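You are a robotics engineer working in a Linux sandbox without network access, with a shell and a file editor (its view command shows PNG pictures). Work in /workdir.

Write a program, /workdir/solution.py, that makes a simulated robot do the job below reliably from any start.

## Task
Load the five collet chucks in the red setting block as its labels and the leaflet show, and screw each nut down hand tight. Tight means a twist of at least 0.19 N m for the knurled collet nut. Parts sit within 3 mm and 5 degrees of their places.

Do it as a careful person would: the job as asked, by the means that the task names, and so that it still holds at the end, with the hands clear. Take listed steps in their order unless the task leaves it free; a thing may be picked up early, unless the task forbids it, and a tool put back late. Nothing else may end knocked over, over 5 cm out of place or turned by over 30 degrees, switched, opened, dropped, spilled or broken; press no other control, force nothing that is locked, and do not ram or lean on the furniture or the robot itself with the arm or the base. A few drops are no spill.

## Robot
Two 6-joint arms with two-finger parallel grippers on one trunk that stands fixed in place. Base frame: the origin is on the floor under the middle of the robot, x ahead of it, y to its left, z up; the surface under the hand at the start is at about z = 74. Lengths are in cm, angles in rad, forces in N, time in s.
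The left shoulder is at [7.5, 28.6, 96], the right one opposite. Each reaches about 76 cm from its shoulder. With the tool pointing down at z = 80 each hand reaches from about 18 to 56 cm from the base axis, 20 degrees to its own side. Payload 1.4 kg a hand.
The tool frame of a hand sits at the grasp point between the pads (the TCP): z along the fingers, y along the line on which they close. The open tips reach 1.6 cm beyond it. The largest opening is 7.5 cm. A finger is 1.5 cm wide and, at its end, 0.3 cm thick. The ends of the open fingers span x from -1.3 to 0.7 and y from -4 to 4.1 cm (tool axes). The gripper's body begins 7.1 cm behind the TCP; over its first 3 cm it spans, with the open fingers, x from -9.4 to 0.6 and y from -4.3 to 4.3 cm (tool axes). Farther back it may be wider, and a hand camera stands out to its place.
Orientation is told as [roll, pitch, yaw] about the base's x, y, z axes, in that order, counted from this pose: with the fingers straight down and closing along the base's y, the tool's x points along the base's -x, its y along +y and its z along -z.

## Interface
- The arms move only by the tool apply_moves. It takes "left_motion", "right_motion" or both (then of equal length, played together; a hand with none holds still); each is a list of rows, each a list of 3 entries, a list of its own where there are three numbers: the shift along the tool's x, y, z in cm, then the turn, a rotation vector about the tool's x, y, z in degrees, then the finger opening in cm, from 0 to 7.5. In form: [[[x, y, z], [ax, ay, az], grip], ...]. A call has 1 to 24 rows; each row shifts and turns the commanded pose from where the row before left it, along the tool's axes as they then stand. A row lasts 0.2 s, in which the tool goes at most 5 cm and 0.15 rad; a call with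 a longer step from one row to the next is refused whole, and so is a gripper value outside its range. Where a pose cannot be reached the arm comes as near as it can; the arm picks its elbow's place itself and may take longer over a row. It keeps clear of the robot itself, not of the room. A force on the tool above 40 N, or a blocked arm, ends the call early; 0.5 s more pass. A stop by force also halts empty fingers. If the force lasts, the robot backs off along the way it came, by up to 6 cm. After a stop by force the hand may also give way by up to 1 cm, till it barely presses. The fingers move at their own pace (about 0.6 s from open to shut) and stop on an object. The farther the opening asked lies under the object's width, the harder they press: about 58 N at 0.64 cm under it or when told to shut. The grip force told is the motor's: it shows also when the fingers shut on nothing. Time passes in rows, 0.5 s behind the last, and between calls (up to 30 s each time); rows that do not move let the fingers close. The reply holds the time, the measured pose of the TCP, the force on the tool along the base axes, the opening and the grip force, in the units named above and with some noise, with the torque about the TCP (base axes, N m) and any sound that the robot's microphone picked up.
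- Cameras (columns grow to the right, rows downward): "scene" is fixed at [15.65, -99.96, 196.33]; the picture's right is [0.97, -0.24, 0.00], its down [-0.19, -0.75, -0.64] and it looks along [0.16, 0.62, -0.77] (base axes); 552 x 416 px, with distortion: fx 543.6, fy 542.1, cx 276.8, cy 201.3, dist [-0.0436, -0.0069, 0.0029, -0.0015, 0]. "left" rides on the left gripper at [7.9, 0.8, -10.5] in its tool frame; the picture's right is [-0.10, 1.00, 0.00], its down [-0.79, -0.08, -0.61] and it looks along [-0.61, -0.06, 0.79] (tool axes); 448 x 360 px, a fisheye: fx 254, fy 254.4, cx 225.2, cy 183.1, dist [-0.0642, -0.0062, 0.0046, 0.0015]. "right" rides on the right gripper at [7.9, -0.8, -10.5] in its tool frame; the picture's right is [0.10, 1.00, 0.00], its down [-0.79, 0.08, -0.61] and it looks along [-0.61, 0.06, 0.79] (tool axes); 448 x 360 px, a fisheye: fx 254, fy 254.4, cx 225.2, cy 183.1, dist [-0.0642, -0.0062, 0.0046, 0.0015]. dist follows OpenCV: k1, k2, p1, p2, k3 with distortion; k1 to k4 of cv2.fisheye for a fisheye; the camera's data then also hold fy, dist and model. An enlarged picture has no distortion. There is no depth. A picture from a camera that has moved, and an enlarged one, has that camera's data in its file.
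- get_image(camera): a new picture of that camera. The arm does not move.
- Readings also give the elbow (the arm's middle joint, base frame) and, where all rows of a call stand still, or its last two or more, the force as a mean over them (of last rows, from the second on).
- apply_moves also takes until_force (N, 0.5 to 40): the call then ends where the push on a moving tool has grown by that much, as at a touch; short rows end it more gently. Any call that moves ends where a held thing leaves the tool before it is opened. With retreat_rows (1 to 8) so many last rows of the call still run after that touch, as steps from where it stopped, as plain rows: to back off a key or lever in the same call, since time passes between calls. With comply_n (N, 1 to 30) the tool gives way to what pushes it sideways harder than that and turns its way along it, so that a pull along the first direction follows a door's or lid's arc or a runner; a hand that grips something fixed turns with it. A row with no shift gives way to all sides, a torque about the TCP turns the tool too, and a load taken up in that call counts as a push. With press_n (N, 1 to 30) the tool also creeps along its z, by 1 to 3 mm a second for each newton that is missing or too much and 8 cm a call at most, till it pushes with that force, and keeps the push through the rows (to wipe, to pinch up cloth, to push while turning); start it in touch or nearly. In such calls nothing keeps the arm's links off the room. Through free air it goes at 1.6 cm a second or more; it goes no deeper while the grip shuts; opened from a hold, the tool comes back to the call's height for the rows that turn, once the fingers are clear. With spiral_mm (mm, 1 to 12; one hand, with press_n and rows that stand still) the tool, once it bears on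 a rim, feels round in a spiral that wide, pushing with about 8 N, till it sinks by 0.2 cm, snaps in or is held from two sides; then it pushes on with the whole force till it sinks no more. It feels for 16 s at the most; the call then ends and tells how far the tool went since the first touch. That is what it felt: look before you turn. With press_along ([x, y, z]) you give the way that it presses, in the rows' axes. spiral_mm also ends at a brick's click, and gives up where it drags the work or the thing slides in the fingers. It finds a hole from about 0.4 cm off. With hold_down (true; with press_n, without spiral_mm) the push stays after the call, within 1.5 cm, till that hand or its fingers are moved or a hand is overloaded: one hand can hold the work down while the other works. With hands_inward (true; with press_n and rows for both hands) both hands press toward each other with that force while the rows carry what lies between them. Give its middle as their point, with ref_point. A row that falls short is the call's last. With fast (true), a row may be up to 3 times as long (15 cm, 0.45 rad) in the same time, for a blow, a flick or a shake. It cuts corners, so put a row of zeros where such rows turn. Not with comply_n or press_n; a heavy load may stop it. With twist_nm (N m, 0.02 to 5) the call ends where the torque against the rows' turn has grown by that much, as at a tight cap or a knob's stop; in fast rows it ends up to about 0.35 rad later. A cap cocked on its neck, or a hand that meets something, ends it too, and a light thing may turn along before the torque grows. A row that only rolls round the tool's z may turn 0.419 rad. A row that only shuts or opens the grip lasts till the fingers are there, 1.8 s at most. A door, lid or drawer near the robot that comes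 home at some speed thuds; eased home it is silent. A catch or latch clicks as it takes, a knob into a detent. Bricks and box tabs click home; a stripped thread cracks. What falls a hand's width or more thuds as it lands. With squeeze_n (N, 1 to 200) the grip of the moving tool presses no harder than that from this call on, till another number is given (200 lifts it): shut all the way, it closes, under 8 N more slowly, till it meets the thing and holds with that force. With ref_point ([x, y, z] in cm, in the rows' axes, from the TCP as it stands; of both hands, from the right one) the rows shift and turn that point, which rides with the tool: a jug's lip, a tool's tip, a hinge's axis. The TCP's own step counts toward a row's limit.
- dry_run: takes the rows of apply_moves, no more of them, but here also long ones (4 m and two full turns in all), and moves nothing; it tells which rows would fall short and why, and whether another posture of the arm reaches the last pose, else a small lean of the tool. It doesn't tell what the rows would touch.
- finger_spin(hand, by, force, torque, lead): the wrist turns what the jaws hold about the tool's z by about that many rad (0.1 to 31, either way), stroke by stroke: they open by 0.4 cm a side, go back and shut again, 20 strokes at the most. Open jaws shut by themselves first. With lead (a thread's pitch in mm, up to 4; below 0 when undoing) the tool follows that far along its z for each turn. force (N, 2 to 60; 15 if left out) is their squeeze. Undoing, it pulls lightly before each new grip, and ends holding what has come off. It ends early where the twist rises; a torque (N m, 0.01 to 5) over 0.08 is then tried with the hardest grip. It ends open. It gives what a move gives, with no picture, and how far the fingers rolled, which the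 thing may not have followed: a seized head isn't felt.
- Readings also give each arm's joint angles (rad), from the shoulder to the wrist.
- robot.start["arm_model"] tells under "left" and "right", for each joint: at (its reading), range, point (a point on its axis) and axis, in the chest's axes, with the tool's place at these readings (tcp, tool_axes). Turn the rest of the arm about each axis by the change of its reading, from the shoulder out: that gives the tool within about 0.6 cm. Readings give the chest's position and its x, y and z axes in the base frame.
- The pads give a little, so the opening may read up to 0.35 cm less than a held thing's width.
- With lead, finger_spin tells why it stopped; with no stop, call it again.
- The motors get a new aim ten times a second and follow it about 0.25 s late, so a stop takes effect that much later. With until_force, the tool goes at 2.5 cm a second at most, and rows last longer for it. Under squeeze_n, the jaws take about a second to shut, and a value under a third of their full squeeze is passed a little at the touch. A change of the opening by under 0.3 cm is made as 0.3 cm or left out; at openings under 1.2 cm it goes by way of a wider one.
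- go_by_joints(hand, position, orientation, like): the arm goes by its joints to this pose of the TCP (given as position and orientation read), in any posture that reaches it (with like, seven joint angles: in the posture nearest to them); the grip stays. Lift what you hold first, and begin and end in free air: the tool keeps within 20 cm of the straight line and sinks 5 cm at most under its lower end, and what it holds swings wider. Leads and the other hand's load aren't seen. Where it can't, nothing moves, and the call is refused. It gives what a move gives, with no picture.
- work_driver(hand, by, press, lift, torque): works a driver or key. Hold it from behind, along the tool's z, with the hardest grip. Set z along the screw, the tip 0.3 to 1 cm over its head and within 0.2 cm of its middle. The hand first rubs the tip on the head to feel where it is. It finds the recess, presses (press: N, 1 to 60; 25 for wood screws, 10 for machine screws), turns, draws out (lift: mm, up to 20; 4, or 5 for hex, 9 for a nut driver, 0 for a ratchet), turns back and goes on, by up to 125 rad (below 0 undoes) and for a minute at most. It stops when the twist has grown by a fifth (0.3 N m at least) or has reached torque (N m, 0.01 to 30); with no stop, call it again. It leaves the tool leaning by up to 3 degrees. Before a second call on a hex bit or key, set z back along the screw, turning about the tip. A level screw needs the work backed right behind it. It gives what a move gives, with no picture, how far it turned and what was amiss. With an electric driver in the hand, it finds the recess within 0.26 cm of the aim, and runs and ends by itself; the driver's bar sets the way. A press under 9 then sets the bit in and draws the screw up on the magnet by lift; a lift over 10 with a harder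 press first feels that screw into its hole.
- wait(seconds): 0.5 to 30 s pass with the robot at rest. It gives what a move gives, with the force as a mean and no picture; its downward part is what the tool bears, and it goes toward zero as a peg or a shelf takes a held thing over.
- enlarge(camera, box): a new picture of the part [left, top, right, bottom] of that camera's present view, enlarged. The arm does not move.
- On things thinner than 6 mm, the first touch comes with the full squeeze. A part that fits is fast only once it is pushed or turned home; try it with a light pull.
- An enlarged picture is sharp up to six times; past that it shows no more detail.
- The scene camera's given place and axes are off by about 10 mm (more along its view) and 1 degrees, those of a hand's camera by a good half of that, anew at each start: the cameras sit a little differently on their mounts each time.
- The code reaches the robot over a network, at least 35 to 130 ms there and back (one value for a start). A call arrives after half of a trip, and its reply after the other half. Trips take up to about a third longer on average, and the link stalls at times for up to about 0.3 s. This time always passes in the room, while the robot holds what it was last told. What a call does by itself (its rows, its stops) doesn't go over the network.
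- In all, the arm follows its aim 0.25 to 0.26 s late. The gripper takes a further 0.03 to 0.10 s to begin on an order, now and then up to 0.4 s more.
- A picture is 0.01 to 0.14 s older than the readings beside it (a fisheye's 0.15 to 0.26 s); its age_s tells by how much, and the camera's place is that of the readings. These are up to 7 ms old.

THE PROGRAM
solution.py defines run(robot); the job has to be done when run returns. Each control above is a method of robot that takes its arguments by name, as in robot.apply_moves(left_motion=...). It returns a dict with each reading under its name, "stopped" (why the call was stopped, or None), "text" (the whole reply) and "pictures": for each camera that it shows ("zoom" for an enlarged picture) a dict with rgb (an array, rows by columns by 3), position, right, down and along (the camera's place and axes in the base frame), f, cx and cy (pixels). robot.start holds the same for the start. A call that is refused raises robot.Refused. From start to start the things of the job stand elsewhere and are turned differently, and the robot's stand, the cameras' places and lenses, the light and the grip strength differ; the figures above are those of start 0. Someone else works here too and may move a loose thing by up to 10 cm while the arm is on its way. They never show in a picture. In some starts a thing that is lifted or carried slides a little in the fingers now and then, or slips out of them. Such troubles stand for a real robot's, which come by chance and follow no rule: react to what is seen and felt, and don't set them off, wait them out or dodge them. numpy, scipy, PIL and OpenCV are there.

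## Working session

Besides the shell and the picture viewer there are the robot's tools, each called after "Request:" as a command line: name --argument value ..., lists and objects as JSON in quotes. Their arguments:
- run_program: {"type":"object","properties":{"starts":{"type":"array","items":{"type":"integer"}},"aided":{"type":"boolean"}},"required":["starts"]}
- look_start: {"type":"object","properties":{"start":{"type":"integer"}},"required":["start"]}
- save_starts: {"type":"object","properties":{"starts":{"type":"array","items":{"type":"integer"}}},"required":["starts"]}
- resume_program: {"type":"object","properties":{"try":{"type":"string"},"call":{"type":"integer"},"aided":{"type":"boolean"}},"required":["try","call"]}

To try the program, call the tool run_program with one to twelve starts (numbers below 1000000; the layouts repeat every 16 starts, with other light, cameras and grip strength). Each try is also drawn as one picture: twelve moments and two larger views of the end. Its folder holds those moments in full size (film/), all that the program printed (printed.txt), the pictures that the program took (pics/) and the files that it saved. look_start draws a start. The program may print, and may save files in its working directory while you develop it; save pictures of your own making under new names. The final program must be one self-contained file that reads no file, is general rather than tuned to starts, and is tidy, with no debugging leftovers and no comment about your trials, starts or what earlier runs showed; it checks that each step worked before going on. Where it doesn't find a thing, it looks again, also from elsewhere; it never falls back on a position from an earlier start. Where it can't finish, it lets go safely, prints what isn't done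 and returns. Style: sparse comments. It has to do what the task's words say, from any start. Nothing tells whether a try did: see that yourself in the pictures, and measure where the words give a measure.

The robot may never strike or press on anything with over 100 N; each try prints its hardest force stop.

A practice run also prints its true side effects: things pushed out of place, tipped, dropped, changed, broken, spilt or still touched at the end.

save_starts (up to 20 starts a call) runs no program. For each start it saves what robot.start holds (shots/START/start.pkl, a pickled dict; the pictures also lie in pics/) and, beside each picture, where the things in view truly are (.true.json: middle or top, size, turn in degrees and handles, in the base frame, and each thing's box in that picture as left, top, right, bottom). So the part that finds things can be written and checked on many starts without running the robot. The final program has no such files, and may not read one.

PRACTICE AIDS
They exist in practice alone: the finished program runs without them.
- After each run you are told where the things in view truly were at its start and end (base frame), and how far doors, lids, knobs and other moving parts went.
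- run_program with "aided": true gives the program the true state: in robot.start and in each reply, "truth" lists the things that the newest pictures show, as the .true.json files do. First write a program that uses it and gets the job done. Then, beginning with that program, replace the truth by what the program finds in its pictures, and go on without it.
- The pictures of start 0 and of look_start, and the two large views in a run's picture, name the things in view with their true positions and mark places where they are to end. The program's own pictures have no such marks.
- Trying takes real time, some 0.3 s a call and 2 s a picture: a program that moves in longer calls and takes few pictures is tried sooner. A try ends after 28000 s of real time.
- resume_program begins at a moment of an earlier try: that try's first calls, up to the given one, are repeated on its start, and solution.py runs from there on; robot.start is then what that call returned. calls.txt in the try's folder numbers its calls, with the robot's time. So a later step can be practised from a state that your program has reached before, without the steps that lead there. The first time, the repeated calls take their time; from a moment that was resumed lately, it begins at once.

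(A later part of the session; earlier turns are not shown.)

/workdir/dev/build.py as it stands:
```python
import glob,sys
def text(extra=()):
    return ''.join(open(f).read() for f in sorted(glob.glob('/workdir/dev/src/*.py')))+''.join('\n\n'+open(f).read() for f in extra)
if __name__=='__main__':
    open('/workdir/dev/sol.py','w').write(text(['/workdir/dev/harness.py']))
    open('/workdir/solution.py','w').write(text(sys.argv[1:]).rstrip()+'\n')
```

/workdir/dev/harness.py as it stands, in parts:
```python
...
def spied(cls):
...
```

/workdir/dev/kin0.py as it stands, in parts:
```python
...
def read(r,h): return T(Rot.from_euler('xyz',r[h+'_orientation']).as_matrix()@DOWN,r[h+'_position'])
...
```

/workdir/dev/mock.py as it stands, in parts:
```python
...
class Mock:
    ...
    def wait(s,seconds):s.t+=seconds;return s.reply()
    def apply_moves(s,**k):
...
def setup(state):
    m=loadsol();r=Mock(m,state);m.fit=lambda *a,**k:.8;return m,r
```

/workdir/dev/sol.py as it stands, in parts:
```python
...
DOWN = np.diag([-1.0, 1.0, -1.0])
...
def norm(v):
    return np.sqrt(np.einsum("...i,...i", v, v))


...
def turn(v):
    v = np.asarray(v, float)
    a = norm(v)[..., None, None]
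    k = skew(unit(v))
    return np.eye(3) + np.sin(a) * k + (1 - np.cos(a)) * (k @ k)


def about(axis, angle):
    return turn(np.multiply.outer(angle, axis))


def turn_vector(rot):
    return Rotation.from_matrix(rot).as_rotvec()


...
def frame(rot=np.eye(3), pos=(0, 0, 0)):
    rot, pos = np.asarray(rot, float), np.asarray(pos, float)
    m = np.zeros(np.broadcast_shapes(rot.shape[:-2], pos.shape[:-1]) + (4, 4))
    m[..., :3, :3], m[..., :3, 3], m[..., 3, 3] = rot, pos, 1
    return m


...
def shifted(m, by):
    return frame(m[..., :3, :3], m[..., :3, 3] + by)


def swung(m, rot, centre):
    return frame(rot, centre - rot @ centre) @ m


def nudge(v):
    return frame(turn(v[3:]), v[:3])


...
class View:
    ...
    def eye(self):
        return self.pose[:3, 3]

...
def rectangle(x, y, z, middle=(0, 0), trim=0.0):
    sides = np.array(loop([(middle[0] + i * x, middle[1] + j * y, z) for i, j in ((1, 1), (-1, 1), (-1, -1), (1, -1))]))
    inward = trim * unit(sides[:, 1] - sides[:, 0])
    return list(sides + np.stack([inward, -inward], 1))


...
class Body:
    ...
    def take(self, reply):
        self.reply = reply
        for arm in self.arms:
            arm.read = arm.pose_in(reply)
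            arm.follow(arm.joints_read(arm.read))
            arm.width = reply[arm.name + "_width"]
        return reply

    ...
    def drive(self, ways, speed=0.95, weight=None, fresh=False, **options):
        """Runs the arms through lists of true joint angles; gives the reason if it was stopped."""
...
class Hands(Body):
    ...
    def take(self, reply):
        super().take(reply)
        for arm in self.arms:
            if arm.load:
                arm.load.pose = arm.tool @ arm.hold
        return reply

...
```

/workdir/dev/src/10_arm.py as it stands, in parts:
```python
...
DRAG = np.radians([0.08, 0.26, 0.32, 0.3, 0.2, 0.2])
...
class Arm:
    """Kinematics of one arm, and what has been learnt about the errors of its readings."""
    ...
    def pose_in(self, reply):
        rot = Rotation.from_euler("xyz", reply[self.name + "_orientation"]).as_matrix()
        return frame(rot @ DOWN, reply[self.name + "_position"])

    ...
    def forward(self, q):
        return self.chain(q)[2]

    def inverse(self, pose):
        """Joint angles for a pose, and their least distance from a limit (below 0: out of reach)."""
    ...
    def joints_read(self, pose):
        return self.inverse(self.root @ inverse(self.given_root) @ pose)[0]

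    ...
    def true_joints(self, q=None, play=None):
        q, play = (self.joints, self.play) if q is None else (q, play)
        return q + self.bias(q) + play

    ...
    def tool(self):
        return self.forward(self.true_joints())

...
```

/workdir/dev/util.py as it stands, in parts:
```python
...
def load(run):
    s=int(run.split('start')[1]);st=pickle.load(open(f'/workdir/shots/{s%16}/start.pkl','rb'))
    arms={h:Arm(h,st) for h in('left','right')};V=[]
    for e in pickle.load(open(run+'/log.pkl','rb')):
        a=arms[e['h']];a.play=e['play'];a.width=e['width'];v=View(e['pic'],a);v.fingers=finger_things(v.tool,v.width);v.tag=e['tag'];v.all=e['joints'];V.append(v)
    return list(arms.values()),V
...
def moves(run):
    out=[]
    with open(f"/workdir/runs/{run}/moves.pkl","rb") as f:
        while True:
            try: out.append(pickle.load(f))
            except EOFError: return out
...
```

Request:
run_program --starts '[28,29,30,31]'

```text
start 28: the program ran to its end; ended at 71 s after 59 calls; force stops 0; side effects: none; picture: runs/017_start28/film.png
truly, at the start (base frame, cm): collet chuck middle [59.9, 32.9, 75.9], turned 101.0 degrees; red collet middle [58.2, -21.0, 75.8], turned 40.0 degrees; gold twist drill middle [51.8, -24.0, 79.0], turned -92.0 degrees; collet chuck middle [36.5, 54.7, 76.2], turned -111.0 degrees; yellow collet middle [44.5, 0.1, 75.8], turned -22.0 degrees; silver slot drill middle [51.5, -36.0, 78.0], turned -92.0 degrees; collet chuck middle [32.9, 4.1, 76.2], turned 14.0 degrees; green collet middle [41.5, -4.7, 75.8], turned -28.0 degrees; grey reamer middle [51.6, -32.0, 79.6], turned -92.0 degrees; collet chuck middle [41.2, 9.8, 76.2], turned -4.0 degrees; blue collet middle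 [65.2, -18.9, 75.8], turned 149.0 degrees; black spot drill middle [51.9, -20.0, 78.4], turned -92.0 degrees; collet chuck middle [48.3, 17.2, 75.9], turned -17.0 degrees; white collet middle [34.5, -29.8, 75.8], turned -69.0 degrees; purple end mill middle [51.7, -28.0, 78.5], turned -92.0 degrees; knurled collet nut middle [35.6, -23.8, 75.1], turned -162.0 degrees
truly, at the end (base frame, cm): collet chuck middle [59.9, 32.9, 75.9], turned 101.0 degrees; red collet middle [58.2, -21.0, 75.8], turned 40.0 degrees; gold twist drill middle [51.8, -24.0, 79.0], turned -92.0 degrees; collet chuck middle [36.5, 54.7, 76.2], turned -111.0 degrees; yellow collet middle [44.5, 0.1, 75.8], turned -22.0 degrees; silver slot drill middle [51.5, -36.0, 78.0], turned -92.0 degrees; collet chuck middle [32.9, 4.1, 76.2], turned 14.0 degrees; green collet middle [41.5, -4.7, 75.8], turned -28.0 degrees; grey reamer middle [51.6, -32.0, 79.6], turned -92.0 degrees; collet chuck middle [41.2, 9.8, 76.2], turned -4.0 degrees; blue collet middle [65.2, -18.9, 75.8], turned 149.0 degrees; black spot drill middle [51.9, -20.0, 78.4], turned -92.0 degrees; collet chuck middle [48.3, 17.2, 75.9], turned -17.0 degrees; white collet middle [34.5, -29.8, 75.8], turned -69.0 degrees; purple end mill middle [51.7, -28.0, 78.5], turned -92.0 degrees; knurled collet nut middle [35.6, -23.8, 75.1], turned -162.0 degrees

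start 29: the program ran to its end; ended at 69 s after 59 calls; force stops 0; side effects: none; picture: runs/017_start29/film.png
truly, at the start (base frame, cm): collet chuck middle [49.4, 27.6, 76.2], turned -105.0 degrees; red collet middle [61.7, -26.8, 75.8], turned -175.0 degrees; gold twist drill middle [49.2, -30.7, 79.0], turned -86.0 degrees; collet chuck middle [32.6, -2.7, 75.9], turned 76.0 degrees; yellow collet middle [59.5, -19.4, 75.8], turned 34.0 degrees; silver slot drill middle [50.1, -42.7, 78.0], turned -86.0 degrees; collet chuck middle [33.6, 11.4, 76.2], turned -3.0 degrees; green collet middle [39.5, 5.1, 75.8], turned -19.0 degrees; grey reamer middle [49.8, -38.7, 79.6], turned -86.0 degrees; collet chuck middle [45.0, 4.2, 76.2], turned -176.0 degrees; blue collet middle [39.2, -45.9, 75.8], turned -148.0 degrees; black spot drill middle [48.9, -26.7, 78.4], turned -86.0 degrees; collet chuck middle [51.6, 36.1, 75.9], turned -173.0 degrees; white collet middle [56.3, -26.0, 75.8], turned 103.0 degrees; purple end mill middle [49.5, -34.7, 78.5], turned -86.0 degrees; knurled collet nut middle [56.9, -13.9, 75.1], turned 148.0 degrees
truly, at the end (base frame, cm): collet chuck middle [49.4, 27.6, 76.2], turned -105.0 degrees; red collet middle [61.7, -26.8, 75.8], turned -175.0 degrees; gold twist drill middle [49.2, -30.7, 79.0], turned -86.0 degrees; collet chuck middle [32.6, -2.7, 75.9], turned 76.0 degrees; yellow collet middle [59.5, -19.4, 75.8], turned 34.0 degrees; silver slot drill middle [50.1, -42.7, 78.0], turned -86.0 degrees; collet chuck middle [33.6, 11.4, 76.2], turned -3.0 degrees; green collet middle [39.5, 5.1, 75.8], turned -19.0 degrees; grey reamer middle [49.8, -38.7, 79.6], turned -86.0 degrees; collet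 chuck middle [45.0, 4.2, 76.2], turned -176.0 degrees; blue collet middle [39.2, -45.9, 75.8], turned -148.0 degrees; black spot drill middle [48.9, -26.7, 78.4], turned -86.0 degrees; collet chuck middle [51.6, 36.1, 75.9], turned -173.0 degrees; white collet middle [56.3, -26.0, 75.8], turned 103.0 degrees; purple end mill middle [49.5, -34.7, 78.5], turned -86.0 degrees; knurled collet nut middle [56.9, -13.9, 75.1], turned 148.0 degrees

start 30: the program ran to its end; ended at 69 s after 59 calls; force stops 0; side effects: none; picture: runs/017_start30/film.png
truly, at the start (base frame, cm): collet chuck middle [37.6, 37.0, 81.0], turned -90.0 degrees; red collet middle [39.4, -30.3, 75.8], turned 52.0 degrees; gold twist drill middle [53.2, -29.2, 79.0], turned -88.0 degrees; collet chuck middle [45.5, 47.5, 75.9], turned -107.0 degrees; yellow collet middle [39.3, -5.5, 75.8], turned -7.0 degrees; silver slot drill middle [53.7, -41.2, 78.0], turned -88.0 degrees; collet chuck middle [35.5, 6.9, 76.2], turned -128.0 degrees; green collet middle [46.8, -4.3, 75.8], turned 106.0 degrees; grey reamer middle [53.6, -37.2, 79.6], turned -88.0 degrees; collet chuck middle [33.2, 15.2, 76.2], turned -94.0 degrees; blue collet middle [58.7, -23.1, 75.8], turned -20.0 degrees; black spot drill middle [53.1, -25.2, 78.4], turned -88.0 degrees; collet chuck middle [49.2, 14.8, 76.2], turned -37.0 degrees; white collet middle [47.4, -14.0, 75.8], turned 72.0 degrees; purple end mill middle [53.4, -33.2, 78.5], turned -88.0 degrees; knurled collet nut middle [42.0, -12.2, 75.1], turned 146.0 degrees
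truly, at the end (base frame, cm): collet chuck middle [37.6, 37.0, 81.0], turned -90.0 degrees; red collet middle [39.4, -30.3, 75.8], turned 52.0 degrees; gold twist drill middle [53.2, -29.2, 79.0], turned -88.0 degrees; collet chuck middle [45.5, 47.5, 75.9], turned -107.0 degrees; yellow collet middle [39.3, -5.5, 75.8], turned -7.0 degrees; silver slot drill middle [53.7, -41.2, 78.0], turned -88.0 degrees; collet chuck middle [35.5, 6.9, 76.2], turned -128.0 degrees; green collet middle [46.8, -4.3, 75.8], turned 106.0 degrees; grey reamer middle [53.6, -37.2, 79.6], turned -88.0 degrees; collet chuck middle [33.2, 15.2, 76.2], turned -94.0 degrees; blue collet middle [58.7, -23.1, 75.8], turned -20.0 degrees; black spot drill middle [53.1, -25.2, 78.4], turned -88.0 degrees; collet chuck middle [49.2, 14.8, 76.2], turned -37.0 degrees; white collet middle [47.4, -14.0, 75.8], turned 72.0 degrees; purple end mill middle [53.4, -33.2, 78.5], turned -88.0 degrees; knurled collet nut middle [42.0, -12.2, 75.1], turned 146.0 degrees

start 31: the program ran to its end; ended at 75 s after 59 calls; force stops 0; side effects: none; picture: runs/017_start31/film.png
truly, at the start (base frame, cm): collet chuck middle [57.5, 26.9, 75.9], turned 176.0 degrees; red collet middle [35.6, -30.3, 75.8], turned 48.0 degrees; gold twist drill middle [55.4, -29.8, 79.0], turned -93.0 degrees; collet chuck middle [34.3, 45.0, 76.0], turned 153.0 degrees; yellow collet middle [30.8, -16.5, 75.8], turned 138.0 degrees; silver slot drill middle [54.9, -41.8, 78.0], turned -93.0 degrees; collet chuck middle [37.7, -0.5, 76.2], turned 151.0 degrees; green collet middle [50.4, -12.0, 75.8], turned 147.0 degrees; grey reamer middle [55.1, -37.8, 79.6], turned -93.0 degrees; collet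 chuck middle [40.5, 14.6, 76.2], turned 58.0 degrees; blue collet middle [44.5, -43.3, 75.8], turned -15.0 degrees; collet chuck middle [49.3, 11.3, 76.2], turned -17.0 degrees; white collet middle [44.6, -47.6, 75.8], turned 165.0 degrees; purple end mill middle [55.2, -33.8, 78.5], turned -93.0 degrees; knurled collet nut middle [36.9, -15.3, 75.1], turned -84.0 degrees; knurled collet nut middle [36.6, -23.2, 75.1], turned 178.0 degrees
truly, at the end (base frame, cm): collet chuck middle [57.5, 26.9, 75.9], turned 176.0 degrees; red collet middle [35.6, -30.3, 75.8], turned 48.0 degrees; gold twist drill middle [55.4, -29.8, 79.0], turned -93.0 degrees; collet chuck middle [34.3, 45.0, 76.0], turned 153.0 degrees; yellow collet middle [30.8, -16.5, 75.8], turned 138.0 degrees; silver slot drill middle [54.9, -41.8, 78.0], turned -93.0 degrees; collet chuck middle [37.7, -0.5, 76.2], turned 151.0 degrees; green collet middle [50.4, -12.0, 75.8], turned 147.0 degrees; grey reamer middle [55.1, -37.8, 79.6], turned -93.0 degrees; collet chuck middle [40.5, 14.6, 76.2], turned 58.0 degrees; blue collet middle [44.5, -43.3, 75.8], turned -15.0 degrees; black spot drill middle [55.6, -25.8, 78.4], turned -93.0 degrees; collet chuck middle [49.3, 11.3, 76.2], turned -17.0 degrees; white collet middle [44.6, -47.6, 75.8], turned 165.0 degrees; purple end mill middle [55.2, -33.8, 78.5], turned -93.0 degrees; knurled collet nut middle [36.9, -15.3, 75.1], turned -84.0 degrees
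```

```bash
cd /workdir/runs; cut -c1-140 015_start16/log.txt | sed -n '1,5p;14,30p'; for s in 17 18 19 20 21; do grep fine 015_start$s/log.txt | sed 's/.*fine//' | tr -d '\n'; echo; done
```

```text
[2 t6 r4 c0] pose [-0.37  0.   -0.25  0.75  0.4   0.13] [ 0.01  0.32 -0.5  -0.12 -0.2   0.1 ] None
[5 t8 r10 c0] pose [-0.09 -0.18  0.5  -0.66 -0.43 -0.38] [ 0.55 -0.33  0.49  0.11 -0.03  0.88] None
[8 t11 r15 c0] pose [ 0.69  0.16  0.02 -0.61 -0.32  0.41] [-0.5  -0.6   0.44 -0.33  0.04 -0.18] None
[11 t16 r24 c0] pose [ 0.38 -0.6   0.09  0.66  0.05  0.12] [ 0.43 -0.49  0.86 -0.38 -0.01  0.02] None
[14 t18 r30 c0] pose [-0.84 -0.32  0.68 -0.59  0.26 -0.08] [-0.65  0.29 -0.44  0.15  0.36 -0.59] None
[41 t48 r71 c0] fine [0.23 0.16 0.06]
[43 t50 r73 c0] fine [0.2  0.19 0.13]
[45 t53 r75 c0] fine [0.17 0.17 0.12]
[47 t55 r77 c0] fine [0.35 0.21 0.16]
[49 t58 r78 c0] fine [0.31 0.23 0.12]
[51 t60 r81 c1] fine [0.15 0.12 0.16]
[53 t62 r82 c1] fine [0.29 0.27 0.13]
[55 t64 r84 c1] fine [0.48 0.2  0.15]
[57 t67 r86 c1] fine [0.27 0.36 0.2 ]
[59 t69 r87 c1] fine [0.27 0.27 0.31]
 [0.19 0.13 0.13] [0.27 0.16 0.12] [0.18 0.11 0.15] [0.29 0.22 0.11] [0.24 0.21 0.15] [0.15 0.22 0.1 ] [0.31 0.17 0.11] [0.38 0.08 0.1 ] [0.19 0.3  0.17] [0.26 0.11 0.1 ]
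 [0.16 0.07 0.12] [0.23 0.12 0.17] [0.13 0.13 0.21] [0.34 0.07 0.07] [0.19 0.19 0.19] [0.19 0.13 0.2 ] [0.34 0.11 0.03] [0.34 0.25 0.2 ] [0.2  0.19 0.06] [0.22 0.1  0.25]
 [0.31 0.13 0.1 ] [0.28 0.22 0.24] [0.19 0.23 0.19] [0.25 0.16 0.17] [0.28 0.28 0.45] [0.36 0.07 0.42] [0.75 0.23 0.39] [0.73 0.32 0.14] [0.3  0.24 0.14] [0.29 0.24 0.26]
 [0.32 0.2  0.07] [0.26 0.2  0.04] [0.16 0.26 0.2 ] [0.33 0.32 0.08] [0.21 0.28 0.27] [0.33 0.18 0.16] [0.37 0.25 0.26] [0.54 0.13 0.05] [0.25 0.11 0.08] [0.3  0.22 0.23]
 [0.3  0.15 0.18] [0.22 0.28 0.18] [0.17 0.2  0.15] [0.32 0.21 0.09] [0.19 0.5  0.56] [0.48 0.32 0.21] [0.37 0.15 0.39] [0.64 0.29 0.13] [0.31 0.23 0.26] [0.31 0.32 0.22]
```

```bash
cd /workdir/dev; cat > q.py <<'E'
from util import *
from scipy.optimize import least_squares
im=np.full((750,1500,3),255,np.uint8)
for j in range(6):
  for r_ in range(3):
    cv2.rectangle(im,(250*j,250*r_),(250*j+249,250*r_+249),(0,0,0))
    for y in (-1,-.5,0,.5,1): cv2.line(im,(250*j,int(250*r_+125-y*100)),(250*j+249,int(250*r_+125-y*100)),(200,200,200));cv2.line(im,(int(250*j+125+y*100),250*r_),(int(250*j+125+y*100),250*r_+249),(200,200,200))
cols=[(255,0,0),(0,150,0),(0,0,255),(0,0,0),(200,0,200),(0,180,180)]
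ALL=[]
for k,run in enumerate(sorted(glob.glob('/workdir/runs/01[57]_start*'))):
    s=int(run.split('start')[1]);st=pickle.load(open(f'/workdir/shots/{s}/start.pkl','rb'));arm=Arm('left',st);rel=np.eye(4);D=[];P0=arm.read
    for n,name,kw,r in moves(run.split('/')[-1]):
        if r['stopped'] or 'out of reach' in r['text']: print(s,n,'stop')
        for d,a,g in kw.get('left_motion',[]): rel=rel@nudge(np.r_[d,np.radians(a)])
        if 'left_motion' in kw: D.append((rel,arm.joints_read(arm.pose_in(r)),len(kw['left_motion'])))
    R=np.array([d[0] for d in D]);Q=np.array([d[1] for d in D])
    f=lambda x:np.degrees(Q-arm.joints_read(P0@nudge(x)@R))
    x=least_squares(lambda x:f(x)[:-20].ravel(),np.zeros(6)).x;E=f(x);Qd=np.degrees(Q);C=Qd-E
    print(s,x[:3],np.degrees(x[3:]),'big |e|',abs(E[:-20]).mean(0),'small',E[-20:].mean(0),E[-20:].std(0))
    ALL.append((Qd,C,[d[2] for d in D]))
    if k<6:
      for j in range(6):
        dq=np.diff(Qd[:,j]);dc=np.diff(C[:,j])
        for i in range(len(dq)):
            if i>=len(dq)-20:
                cv2.circle(im,(int(250*j+125+100*dc[i]),int(125-100*dq[i])),2,cols[k],-1)
                cv2.circle(im,(int(250*j+125+100*(C[i+1,j]-Qd[i,j])),int(375-100*dq[i])),2,cols[k],-1)
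            else: cv2.circle(im,(int(250*j+125+1.2*dq[i]),int(625-100*E[i+1,j])),2,cols[k],-1)
cv2.imwrite('/tmp/a.png',im);pickle.dump(ALL,open('/tmp/fr.pkl','wb'))
E
timeout 300 python3 q.py
```

```text
16 [ 0.14 -0.04 -0.  ] [0.01 0.25 0.02] big |e| [0.28 0.45 0.44 0.4  0.22 0.24] small [ 0.09 -0.03 -0.12 -0.04  0.07  0.14] [0.15 0.36 0.35 0.32 0.2  0.21]
17 [0.07 0.04 0.09] [0.   0.13 0.03] big |e| [0.2  0.36 0.39 0.3  0.26 0.19] small [ 0.03 -0.18  0.08 -0.06 -0.02  0.11] [0.12 0.42 0.46 0.34 0.23 0.21]
18 [ 0.06 -0.01  0.07] [-0.02  0.2   0.01] big |e| [0.17 0.33 0.34 0.32 0.25 0.17] small [ 0.03 -0.08 -0.08 -0.01  0.12  0.11] [0.16 0.31 0.39 0.38 0.29 0.18]
19 [ 0.01 -0.04 -0.04] [ 0.07  0.28 -0.01] big |e| [0.22 0.46 0.52 0.39 0.3  0.21] small [ 0.05 -0.13  0.13 -0.1   0.11  0.18] [0.19 0.36 0.51 0.36 0.29 0.22]
20 [0.12 0.09 0.01] [ 0.09  0.   -0.12] big |e| [0.12 0.38 0.38 0.36 0.23 0.25] small [-0.01  0.21 -0.1   0.01 -0.09  0.09] [0.17 0.42 0.42 0.41 0.24 0.21]
21 [ 0.07 -0.03  0.01] [ 0.11  0.   -0.08] big |e| [0.22 0.18 0.22 0.24 0.29 0.32] small [ 0.01  0.06  0.21 -0.28  0.05  0.07] [0.14 0.35 0.39 0.36 0.22 0.18]
22 [-0.07  0.02 -0.02] [0.03 0.06 0.09] big |e| [0.21 0.29 0.38 0.37 0.3  0.26] small [-0.03  0.06 -0.05  0.01  0.08 -0.25] [0.11 0.46 0.51 0.4  0.24 0.24]
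23 [ 0.02 -0.04 -0.05] [0.13 0.14 0.03] big |e| [0.24 0.29 0.32 0.33 0.31 0.14] small [ 0.03 -0.01 -0.03 -0.01  0.14  0.06] [0.14 0.4  0.48 0.38 0.26 0.18]
24 [0.04 0.01 0.11] [0.16 0.09 0.01] big |e| [0.19 0.37 0.32 0.29 0.33 0.22] small [-0.11 -0.01  0.02 -0.06  0.3  -0.01] [0.13 0.36 0.42 0.39 0.22 0.19]
25 [ 0.14 -0.01  0.14] [-0.05  0.22  0.08] big |e| [0.12 0.35 0.48 0.32 0.21 0.23] small [ 0.01 -0.11 -0.03 -0.18  0.15  0.14] [0.16 0.38 0.31 0.31 0.2  0.19]
26 [0.13 0.01 0.11] [0.04 0.21 0.22] big |e| [0.28 0.36 0.39 0.24 0.29 0.32] small [ 0.07  0.02 -0.16  0.06  0.12 -0.  ] [0.14 0.27 0.31 0.24 0.24 0.15]
27 [0.13 0.02 0.  ] [ 0.27  0.37 -0.07] big |e| [0.3  0.39 0.55 0.47 0.19 0.31] small [ 0.05  0.05 -0.23 -0.07  0.28  0.16] [0.09 0.35 0.39 0.41 0.25 0.18]
28 [-0.   -0.1   0.01] [0.12 0.27 0.12] big |e| [0.26 0.36 0.35 0.34 0.3  0.29] small [ 0.09 -0.17  0.07  0.05  0.19  0.03] [0.14 0.4  0.33 0.33 0.25 0.22]
29 [0.05 0.01 0.03] [0.06 0.11 0.02] big |e| [0.21 0.31 0.23 0.26 0.13 0.18] small [ 0.02 -0.33  0.42 -0.34  0.02  0.06] [0.13 0.33 0.48 0.44 0.2  0.2 ]
30 [0.01 0.03 0.05] [0.04 0.31 0.04] big |e| [0.2  0.44 0.46 0.36 0.18 0.21] small [-0.07 -0.33  0.42 -0.44  0.17  0.01] [0.14 0.23 0.25 0.27 0.26 0.21]
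31 [ 0.08 -0.02  0.04] [-0.05  0.2   0.06] big |e| [0.17 0.33 0.3  0.21 0.28 0.17] small [ 0.11  0.06 -0.16 -0.05  0.11  0.2 ] [0.13 0.33 0.33 0.31 0.23 0.2 ]
```

View /tmp/a.png

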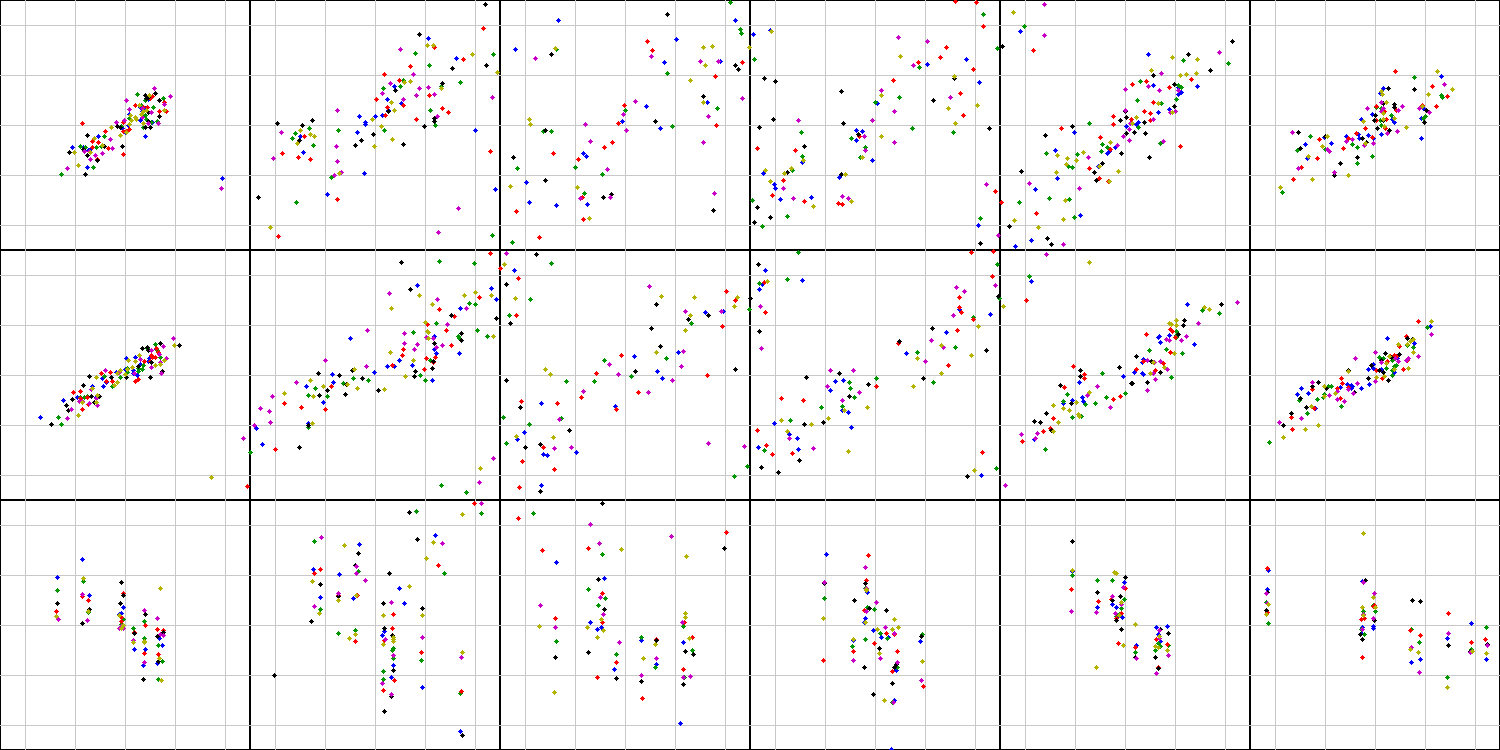

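```bash
cd /workdir/dev; python3 - <<'E'
import pickle,numpy as np
np.set_printoptions(precision=2,suppress=True,linewidth=200)
A=pickle.load(open('/tmp/fr.pkl','rb'))
for k in (3,5):
    Q,C,n=A[k]
    for j in (1,2,3): print(k,j,'C',C[-21:,j]-Q[-21,j],'\n    Q',Q[-21:,j]-Q[-21,j])
    print(n[-21:])
E
```

```text
3 1 C [ 0.87  1.32  0.34  0.63  1.12 -0.04  0.56  1.67  1.05  1.03  1.63  0.9   0.7   1.81  1.67  2.35  2.48  3.26  3.46  3.54  2.79] 
    Q [ 0.    0.91  0.93  0.73  0.71 -0.01  0.06  1.27  1.32  1.22  1.25  1.25  1.04  1.64  1.49  1.9   2.04  2.6   2.95  3.26  3.11]
3 2 C [-1.21 -2.36 -0.88 -1.61 -2.41 -1.01 -0.7  -2.85 -2.07 -3.18 -3.32 -1.82 -1.39 -4.02 -2.82 -5.99 -4.85 -7.08 -7.3  -6.19 -6.98] 
    Q [ 0.   -1.98 -1.93 -1.22 -1.28 -0.81 -0.77 -2.42 -2.14 -2.47 -3.16 -2.72 -1.62 -4.15 -2.48 -5.49 -4.93 -6.3  -7.02 -6.42 -6.98]
3 3 C [0.42 1.77 0.61 1.76 2.35 0.73 0.56 2.25 1.38 2.65 1.94 1.63 1.3  2.56 1.32 4.65 3.45 6.19 5.85 4.81 5.6 ] 
    Q [0.   1.3  1.27 1.23 1.48 0.62 0.53 1.89 1.42 2.2  1.98 2.   1.51 2.82 1.08 4.42 3.44 5.61 5.94 5.02 5.48]
[22, 3, 3, 3, 3, 4, 3, 3, 3, 3, 3, 3, 3, 3, 3, 3, 3, 4, 1, 3, 3]
5 1 C [ 0.19  0.38  0.45  1.03  0.28 -0.77 -0.78  1.03  1.55  0.91  0.88  0.52  1.19  1.55  0.95  1.92  1.14  2.37  2.53  2.7   3.  ] 
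    Q [ 0.    0.15  0.13  0.93  0.87 -0.16 -0.38  0.39  1.18  1.09  1.14  0.66  1.02  1.46  1.35  2.05  1.86  2.38  2.61  2.46  2.89]
5 2 C [-0.05  0.61 -0.35 -1.66 -0.2   1.19  0.25 -1.8  -2.15 -1.28 -2.48 -0.65 -2.15 -2.62 -1.84 -4.51 -3.27 -5.6  -4.8  -5.94 -5.16] 
    Q [ 0.    0.44  0.5  -1.62 -0.69  1.    1.   -0.7  -1.64 -0.85 -2.25 -0.23 -1.91 -2.53 -1.76 -4.39 -3.62 -5.45 -4.86 -5.48 -5.25]
5 3 C [-0.34 -0.64  0.17  1.43  0.34 -1.07 -0.04  1.34  1.6   1.66  0.82  0.59  1.73  0.69  1.43  3.04  3.1   5.04  4.32  4.2   5.  ] 
    Q [ 0.   -0.5  -0.48  1.27  0.81 -1.01 -0.81  0.31  0.99  1.29  0.85  0.09  1.56  1.    1.16  2.72  2.6   4.63  4.28  3.96  4.44]
[22, 3, 3, 3, 3, 3, 3, 3, 3, 3, 4, 3, 3, 3, 3, 3, 3, 3, 3, 3, 4]
```

```bash
cd /workdir/dev; cat > x_fine.py <<'E'
def run(robot):
    job = spied(Handler)(robot)
    L, R = job.arms; rng = np.random.default_rng(0); D0 = DRAG.copy(); out = {}
    goals = {L: frame(about(Z, -.5) @ about(Y, -.4) @ DOWN, (36, 22, 100)), R: frame(about(Z, .2) @ about(Y, -.8) @ DOWN, (50, -20, 100))}
    job.drive({a: [a.inverse(goals[a])[0]] for a in job.arms})
    def err(): return [np.r_[a.tool[:3, 3] - goals[a][:3, 3], np.degrees(a.true_joints() - a.inverse(goals[a])[0])] for a in job.arms]
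    def to(speed, ways=lambda q, a: [q]):
        job.drive({a: ways(a.inverse(goals[a])[0], a) for a in job.arms}, speed); return err()
    def raw(offs):
        rows = {}
        for a in job.arms:
            end = a.aim + a.inverse(goals[a])[0] - a.true_joints()
            poses = a.forward(np.vstack([a.aim, end + offs(a, end)])); a.aim = end
            rows[a.name + "_motion"] = [[m[:3, 3].tolist(), np.degrees(turn_vector(m[:3, :3])).tolist(), 7.5] for m in inverse(poses[:-1]) @ poses[1:]]
        job.take(job.robot.apply_moves(**rows)); return err()
    amp = np.radians([.3, .7, .9, .9, .5, .4])
    def lift(a, end, hs): return a.inverse(shifted(a.forward(end), np.outer(hs, Z)))[0] - end
    for k in range(6):
        for name in "ABCDEFW":
            for a in job.arms: goals[a] = shifted(swung(goals[a], turn(rng.normal(0, .008, 3)), goals[a][:3, 3]), rng.normal(0, .2, 3))
            DRAG[:] = D0 * 0.5 * (name == "B")
            for a in job.arms: a.drag = np.zeros(6)
            if name in "AB": e = [to(.15) for _ in range(4)]
            if name == "C": e = [raw(lambda a, end: np.zeros((6, 6))) for _ in range(4)]
            if name == "D": e = [raw(lambda a, end: np.outer([1, -.8, .6, -.45, .3, -.15, 0], amp)) for _ in range(4)]
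            if name == "E": e = [raw(lambda a, end: lift(a, end, [.7, 1.2, 1.2, .9, .6, .3, 0])) for _ in range(4)]
            if name == "F": e = [raw(lambda a, end: np.outer([1, 1, -.7, -.7, .45, .45, -.2, -.2, 0], amp)) for _ in range(4)]
            if name == "W":
                e = [to(.15)]
                for t in (.5, 1, 2): job.wait(t); e.append(err())
            out.setdefault(name, []).append(e)
    pickle.dump(out, open("fine.pkl", "wb"))
E
python3 build.py harness.py x_fine.py; cat > q.py <<'E'
import mock,os,glob,numpy as np,pickle
os.chdir('/tmp/m')
for f in glob.glob('*'):os.remove(f)
m,r=mock.setup('/workdir/runs/008_start0/state0037.pkl');st=pickle.load(open('/workdir/shots/0/start.pkl','rb'));r.start=st
r.pose={h:m.Arm(h,st).read for h in r.pose}
m.run(r);print(r.t,open('log.txt').read()[-1500:])
E
timeout 100 python3 q.py
```

```text
278.40000000000003 
```

Request:
run_program --starts '[19,21]'

```text
start 19: the program ran to its end; ended at 282 s after 169 calls; force stops 0; side effects: none; picture: runs/018_start19/film.png
truly, at the start (base frame, cm): collet chuck middle [26.7, 31.7, 76.0], turned -135.0 degrees; red collet middle [38.2, -12.6, 75.8], turned -85.0 degrees; gold twist drill middle [49.3, -35.2, 79.0], turned -83.0 degrees; collet chuck middle [52.7, 25.1, 76.2], turned -159.0 degrees; yellow collet middle [51.0, -60.1, 75.8], turned -54.0 degrees; silver slot drill middle [50.8, -47.1, 78.0], turned -83.0 degrees; collet chuck middle [45.0, 8.5, 76.2], turned 1.0 degrees; green collet middle [33.0, -45.8, 75.8], turned 70.0 degrees; grey reamer middle [50.3, -43.1, 79.6], turned -83.0 degrees; collet chuck middle [49.8, 42.7, 76.0], turned 80.0 degrees; blue collet middle [43.5, -10.2, 75.8], turned 174.0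 degrees; black spot drill middle [48.8, -31.2, 78.4], turned -83.0 degrees; collet chuck middle [39.0, -2.8, 76.2], turned 90.0 degrees; white collet middle [28.2, -38.9, 75.8], turned -102.0 degrees; purple end mill middle [49.8, -39.1, 78.5], turned -83.0 degrees; knurled collet nut middle [38.1, 1.6, 75.1], turned 79.0 degrees
truly, at the end (base frame, cm): collet chuck middle [26.7, 31.7, 76.0], turned -135.0 degrees; red collet middle [38.2, -12.6, 75.8], turned -85.0 degrees; gold twist drill middle [49.3, -35.2, 79.0], turned -83.0 degrees; collet chuck middle [52.7, 25.1, 76.2], turned -159.0 degrees; yellow collet middle [51.0, -60.1, 75.8], turned -54.0 degrees; silver slot drill middle [50.8, -47.1, 78.0], turned -83.0 degrees; collet chuck middle [45.0, 8.5, 76.2], turned 1.0 degrees; green collet middle [33.0, -45.8, 75.8], turned 70.0 degrees; grey reamer middle [50.3, -43.1, 79.6], turned -83.0 degrees; collet chuck middle [49.8, 42.7, 76.0], turned 80.0 degrees; blue collet middle [43.5, -10.2, 75.8], turned 174.0 degrees; black spot drill middle [48.8, -31.2, 78.4], turned -83.0 degrees; collet chuck middle [39.0, -2.8, 76.2], turned 90.0 degrees; white collet middle [28.2, -38.9, 75.8], turned -102.0 degrees; purple end mill middle [49.8, -39.1, 78.5], turned -83.0 degrees; knurled collet nut middle [38.1, 1.6, 75.1], turned 79.0 degrees

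start 21: the program ran to its end; ended at 298 s after 169 calls; force stops 0; side effects: none; picture: runs/018_start21/film.png
truly, at the start (base frame, cm): collet chuck middle [53.8, 40.3, 75.9], turned -64.0 degrees; red collet middle [64.3, -0.5, 75.8], turned 102.0 degrees; gold twist drill middle [64.3, -25.1, 79.0], turned -103.0 degrees; collet chuck middle [38.2, 5.3, 76.2], turned 57.0 degrees; yellow collet middle [34.6, -31.6, 75.8], turned -101.0 degrees; silver slot drill middle [61.6, -36.8, 78.0], turned -103.0 degrees; collet chuck middle [63.3, 32.6, 76.2], turned 154.0 degrees; green collet middle [37.1, -14.1, 75.8], turned 124.0 degrees; grey reamer middle [62.5, -32.9, 79.6], turned -103.0 degrees; collet chuck middle [50.0, 8.3, 76.2], turned -10.0 degrees; blue collet middle [41.6, -22.2, 75.0], turned -90.0 degrees; black spot drill middle [65.2, -21.2, 78.4], turned -103.0 degrees; collet chuck middle [36.5, 16.6, 75.9], turned -75.0 degrees; white collet middle [46.8, 2.0, 75.8], turned -75.0 degrees; purple end mill middle [63.4, -29.0, 78.5], turned -103.0 degrees; knurled collet nut middle [43.6, -5.8, 75.1], turned -163.0 degrees
truly, at the end (base frame, cm): collet chuck middle [53.8, 40.3, 75.9], turned -64.0 degrees; red collet middle [64.3, -0.5, 75.8], turned 102.0 degrees; gold twist drill middle [64.3, -25.1, 79.0], turned -103.0 degrees; collet chuck middle [38.2, 5.3, 76.2], turned 57.0 degrees; yellow collet middle [34.6, -31.6, 75.8], turned -101.0 degrees; silver slot drill middle [61.6, -36.8, 78.0], turned -103.0 degrees; collet chuck middle [63.3, 32.6, 76.2], turned 154.0 degrees; green collet middle [37.1, -14.1, 75.8], turned 124.0 degrees; grey reamer middle [62.5, -32.9, 79.6], turned -103.0 degrees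; collet chuck middle [50.0, 8.3, 76.2], turned -10.0 degrees; blue collet middle [41.6, -22.2, 75.0], turned -90.0 degrees; black spot drill middle [65.2, -21.2, 78.4], turned -103.0 degrees; collet chuck middle [36.5, 16.6, 75.9], turned -75.0 degrees; white collet middle [46.8, 2.0, 75.8], turned -75.0 degrees; purple end mill middle [63.4, -29.0, 78.5], turned -103.0 degrees; knurled collet nut middle [43.6, -5.8, 75.1], turned -163.0 degrees
```

```bash
cd /workdir/dev; python3 - <<'E'
import pickle,numpy as np,glob
np.set_printoptions(precision=2,suppress=True,linewidth=200)
O=[pickle.load(open(f,'rb')) for f in glob.glob('/workdir/runs/018*/fine.pkl')]
for n in 'ABCDEFW':
    E=np.concatenate([np.array(o[n]) for o in O]) # trial,iter,arm,9
    xy=np.linalg.norm(E[...,:2],axis=-1)
    print(n,'xy mean',xy.mean((0,2)),'p<.08',(xy<.08).mean((0,2)),'max',xy.max((0,2)),'z',abs(E[...,2]).mean((0,2)),'j',E[:,2:,:,3:].std((0,1,2)))
E=np.array(O[0]['W']);print(E[:3,:,0,3:])
E=np.array(O[0]['C']);print(E[:2,:,0,3:])
E
```

```text
A xy mean [0.12 0.09 0.09 0.07] p<.08 [0.38 0.5  0.46 0.67] max [0.29 0.27 0.19 0.18] z [0.08 0.06 0.08 0.06] j [0.15 0.15 0.22 0.21 0.18 0.17]
B xy mean [0.14 0.1  0.09 0.07] p<.08 [0.17 0.38 0.46 0.67] max [0.29 0.19 0.19 0.16] z [0.13 0.09 0.07 0.07] j [0.1  0.13 0.21 0.18 0.15 0.15]
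C xy mean [0.13 0.08 0.07 0.07] p<.08 [0.25 0.58 0.62 0.62] max [0.29 0.16 0.15 0.13] z [0.09 0.08 0.06 0.06] j [0.11 0.13 0.18 0.16 0.15 0.15]
D xy mean [0.13 0.13 0.1  0.11] p<.08 [0.17 0.21 0.46 0.25] max [0.28 0.25 0.24 0.25] z [0.12 0.13 0.1  0.11] j [0.1  0.22 0.32 0.3  0.11 0.14]
E xy mean [0.14 0.08 0.1  0.1 ] p<.08 [0.17 0.58 0.46 0.38] max [0.27 0.25 0.32 0.19] z [0.18 0.08 0.14 0.1 ] j [0.15 0.17 0.32 0.23 0.16 0.17]
F xy mean [0.16 0.12 0.11 0.12] p<.08 [0.12 0.38 0.29 0.38] max [0.29 0.24 0.22 0.3 ] z [0.14 0.12 0.11 0.1 ] j [0.1  0.21 0.33 0.3  0.11 0.17]
W xy mean [0.14 0.13 0.13 0.13] p<.08 [0.33 0.33 0.29 0.29] max [0.27 0.27 0.27 0.26] z [0.1  0.1  0.1  0.09] j [0.2  0.3  0.35 0.31 0.25 0.2 ]
[[[ 0.46  0.02  0.12 -0.06 -0.47  0.43]
  [ 0.46  0.02  0.12 -0.06 -0.47  0.43]
  [ 0.46  0.    0.14 -0.06 -0.47  0.42]
  [ 0.46  0.01  0.15 -0.07 -0.46  0.49]]

 [[ 0.1   0.38 -0.58  0.24 -0.05 -0.36]
  [ 0.1   0.36 -0.57  0.26 -0.09 -0.25]
  [ 0.1   0.36 -0.57  0.26 -0.09 -0.25]
  [ 0.1   0.37 -0.57  0.26 -0.09 -0.25]]

 [[-0.16  0.32 -0.17 -0.2  -0.22 -0.19]
  [-0.16  0.32 -0.17 -0.2  -0.22 -0.19]
  [-0.16  0.33 -0.19 -0.18 -0.22 -0.19]
  [-0.16  0.33 -0.19 -0.18 -0.22 -0.19]]]
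[[[ 0.33 -0.05  0.05 -0.31 -0.35 -0.08]
  [-0.2  -0.08 -0.   -0.07  0.16 -0.08]
  [-0.2  -0.2   0.08 -0.14  0.16 -0.  ]
  [-0.2  -0.19  0.08 -0.14  0.16 -0.  ]]

 [[-0.21  0.02 -0.08  0.03  0.22 -0.43]
  [ 0.16 -0.19  0.29 -0.18 -0.08 -0.09]
  [ 0.16 -0.1   0.15 -0.06 -0.08  0.14]
  [ 0.16 -0.13  0.16 -0.11 -0.08  0.15]]]
```

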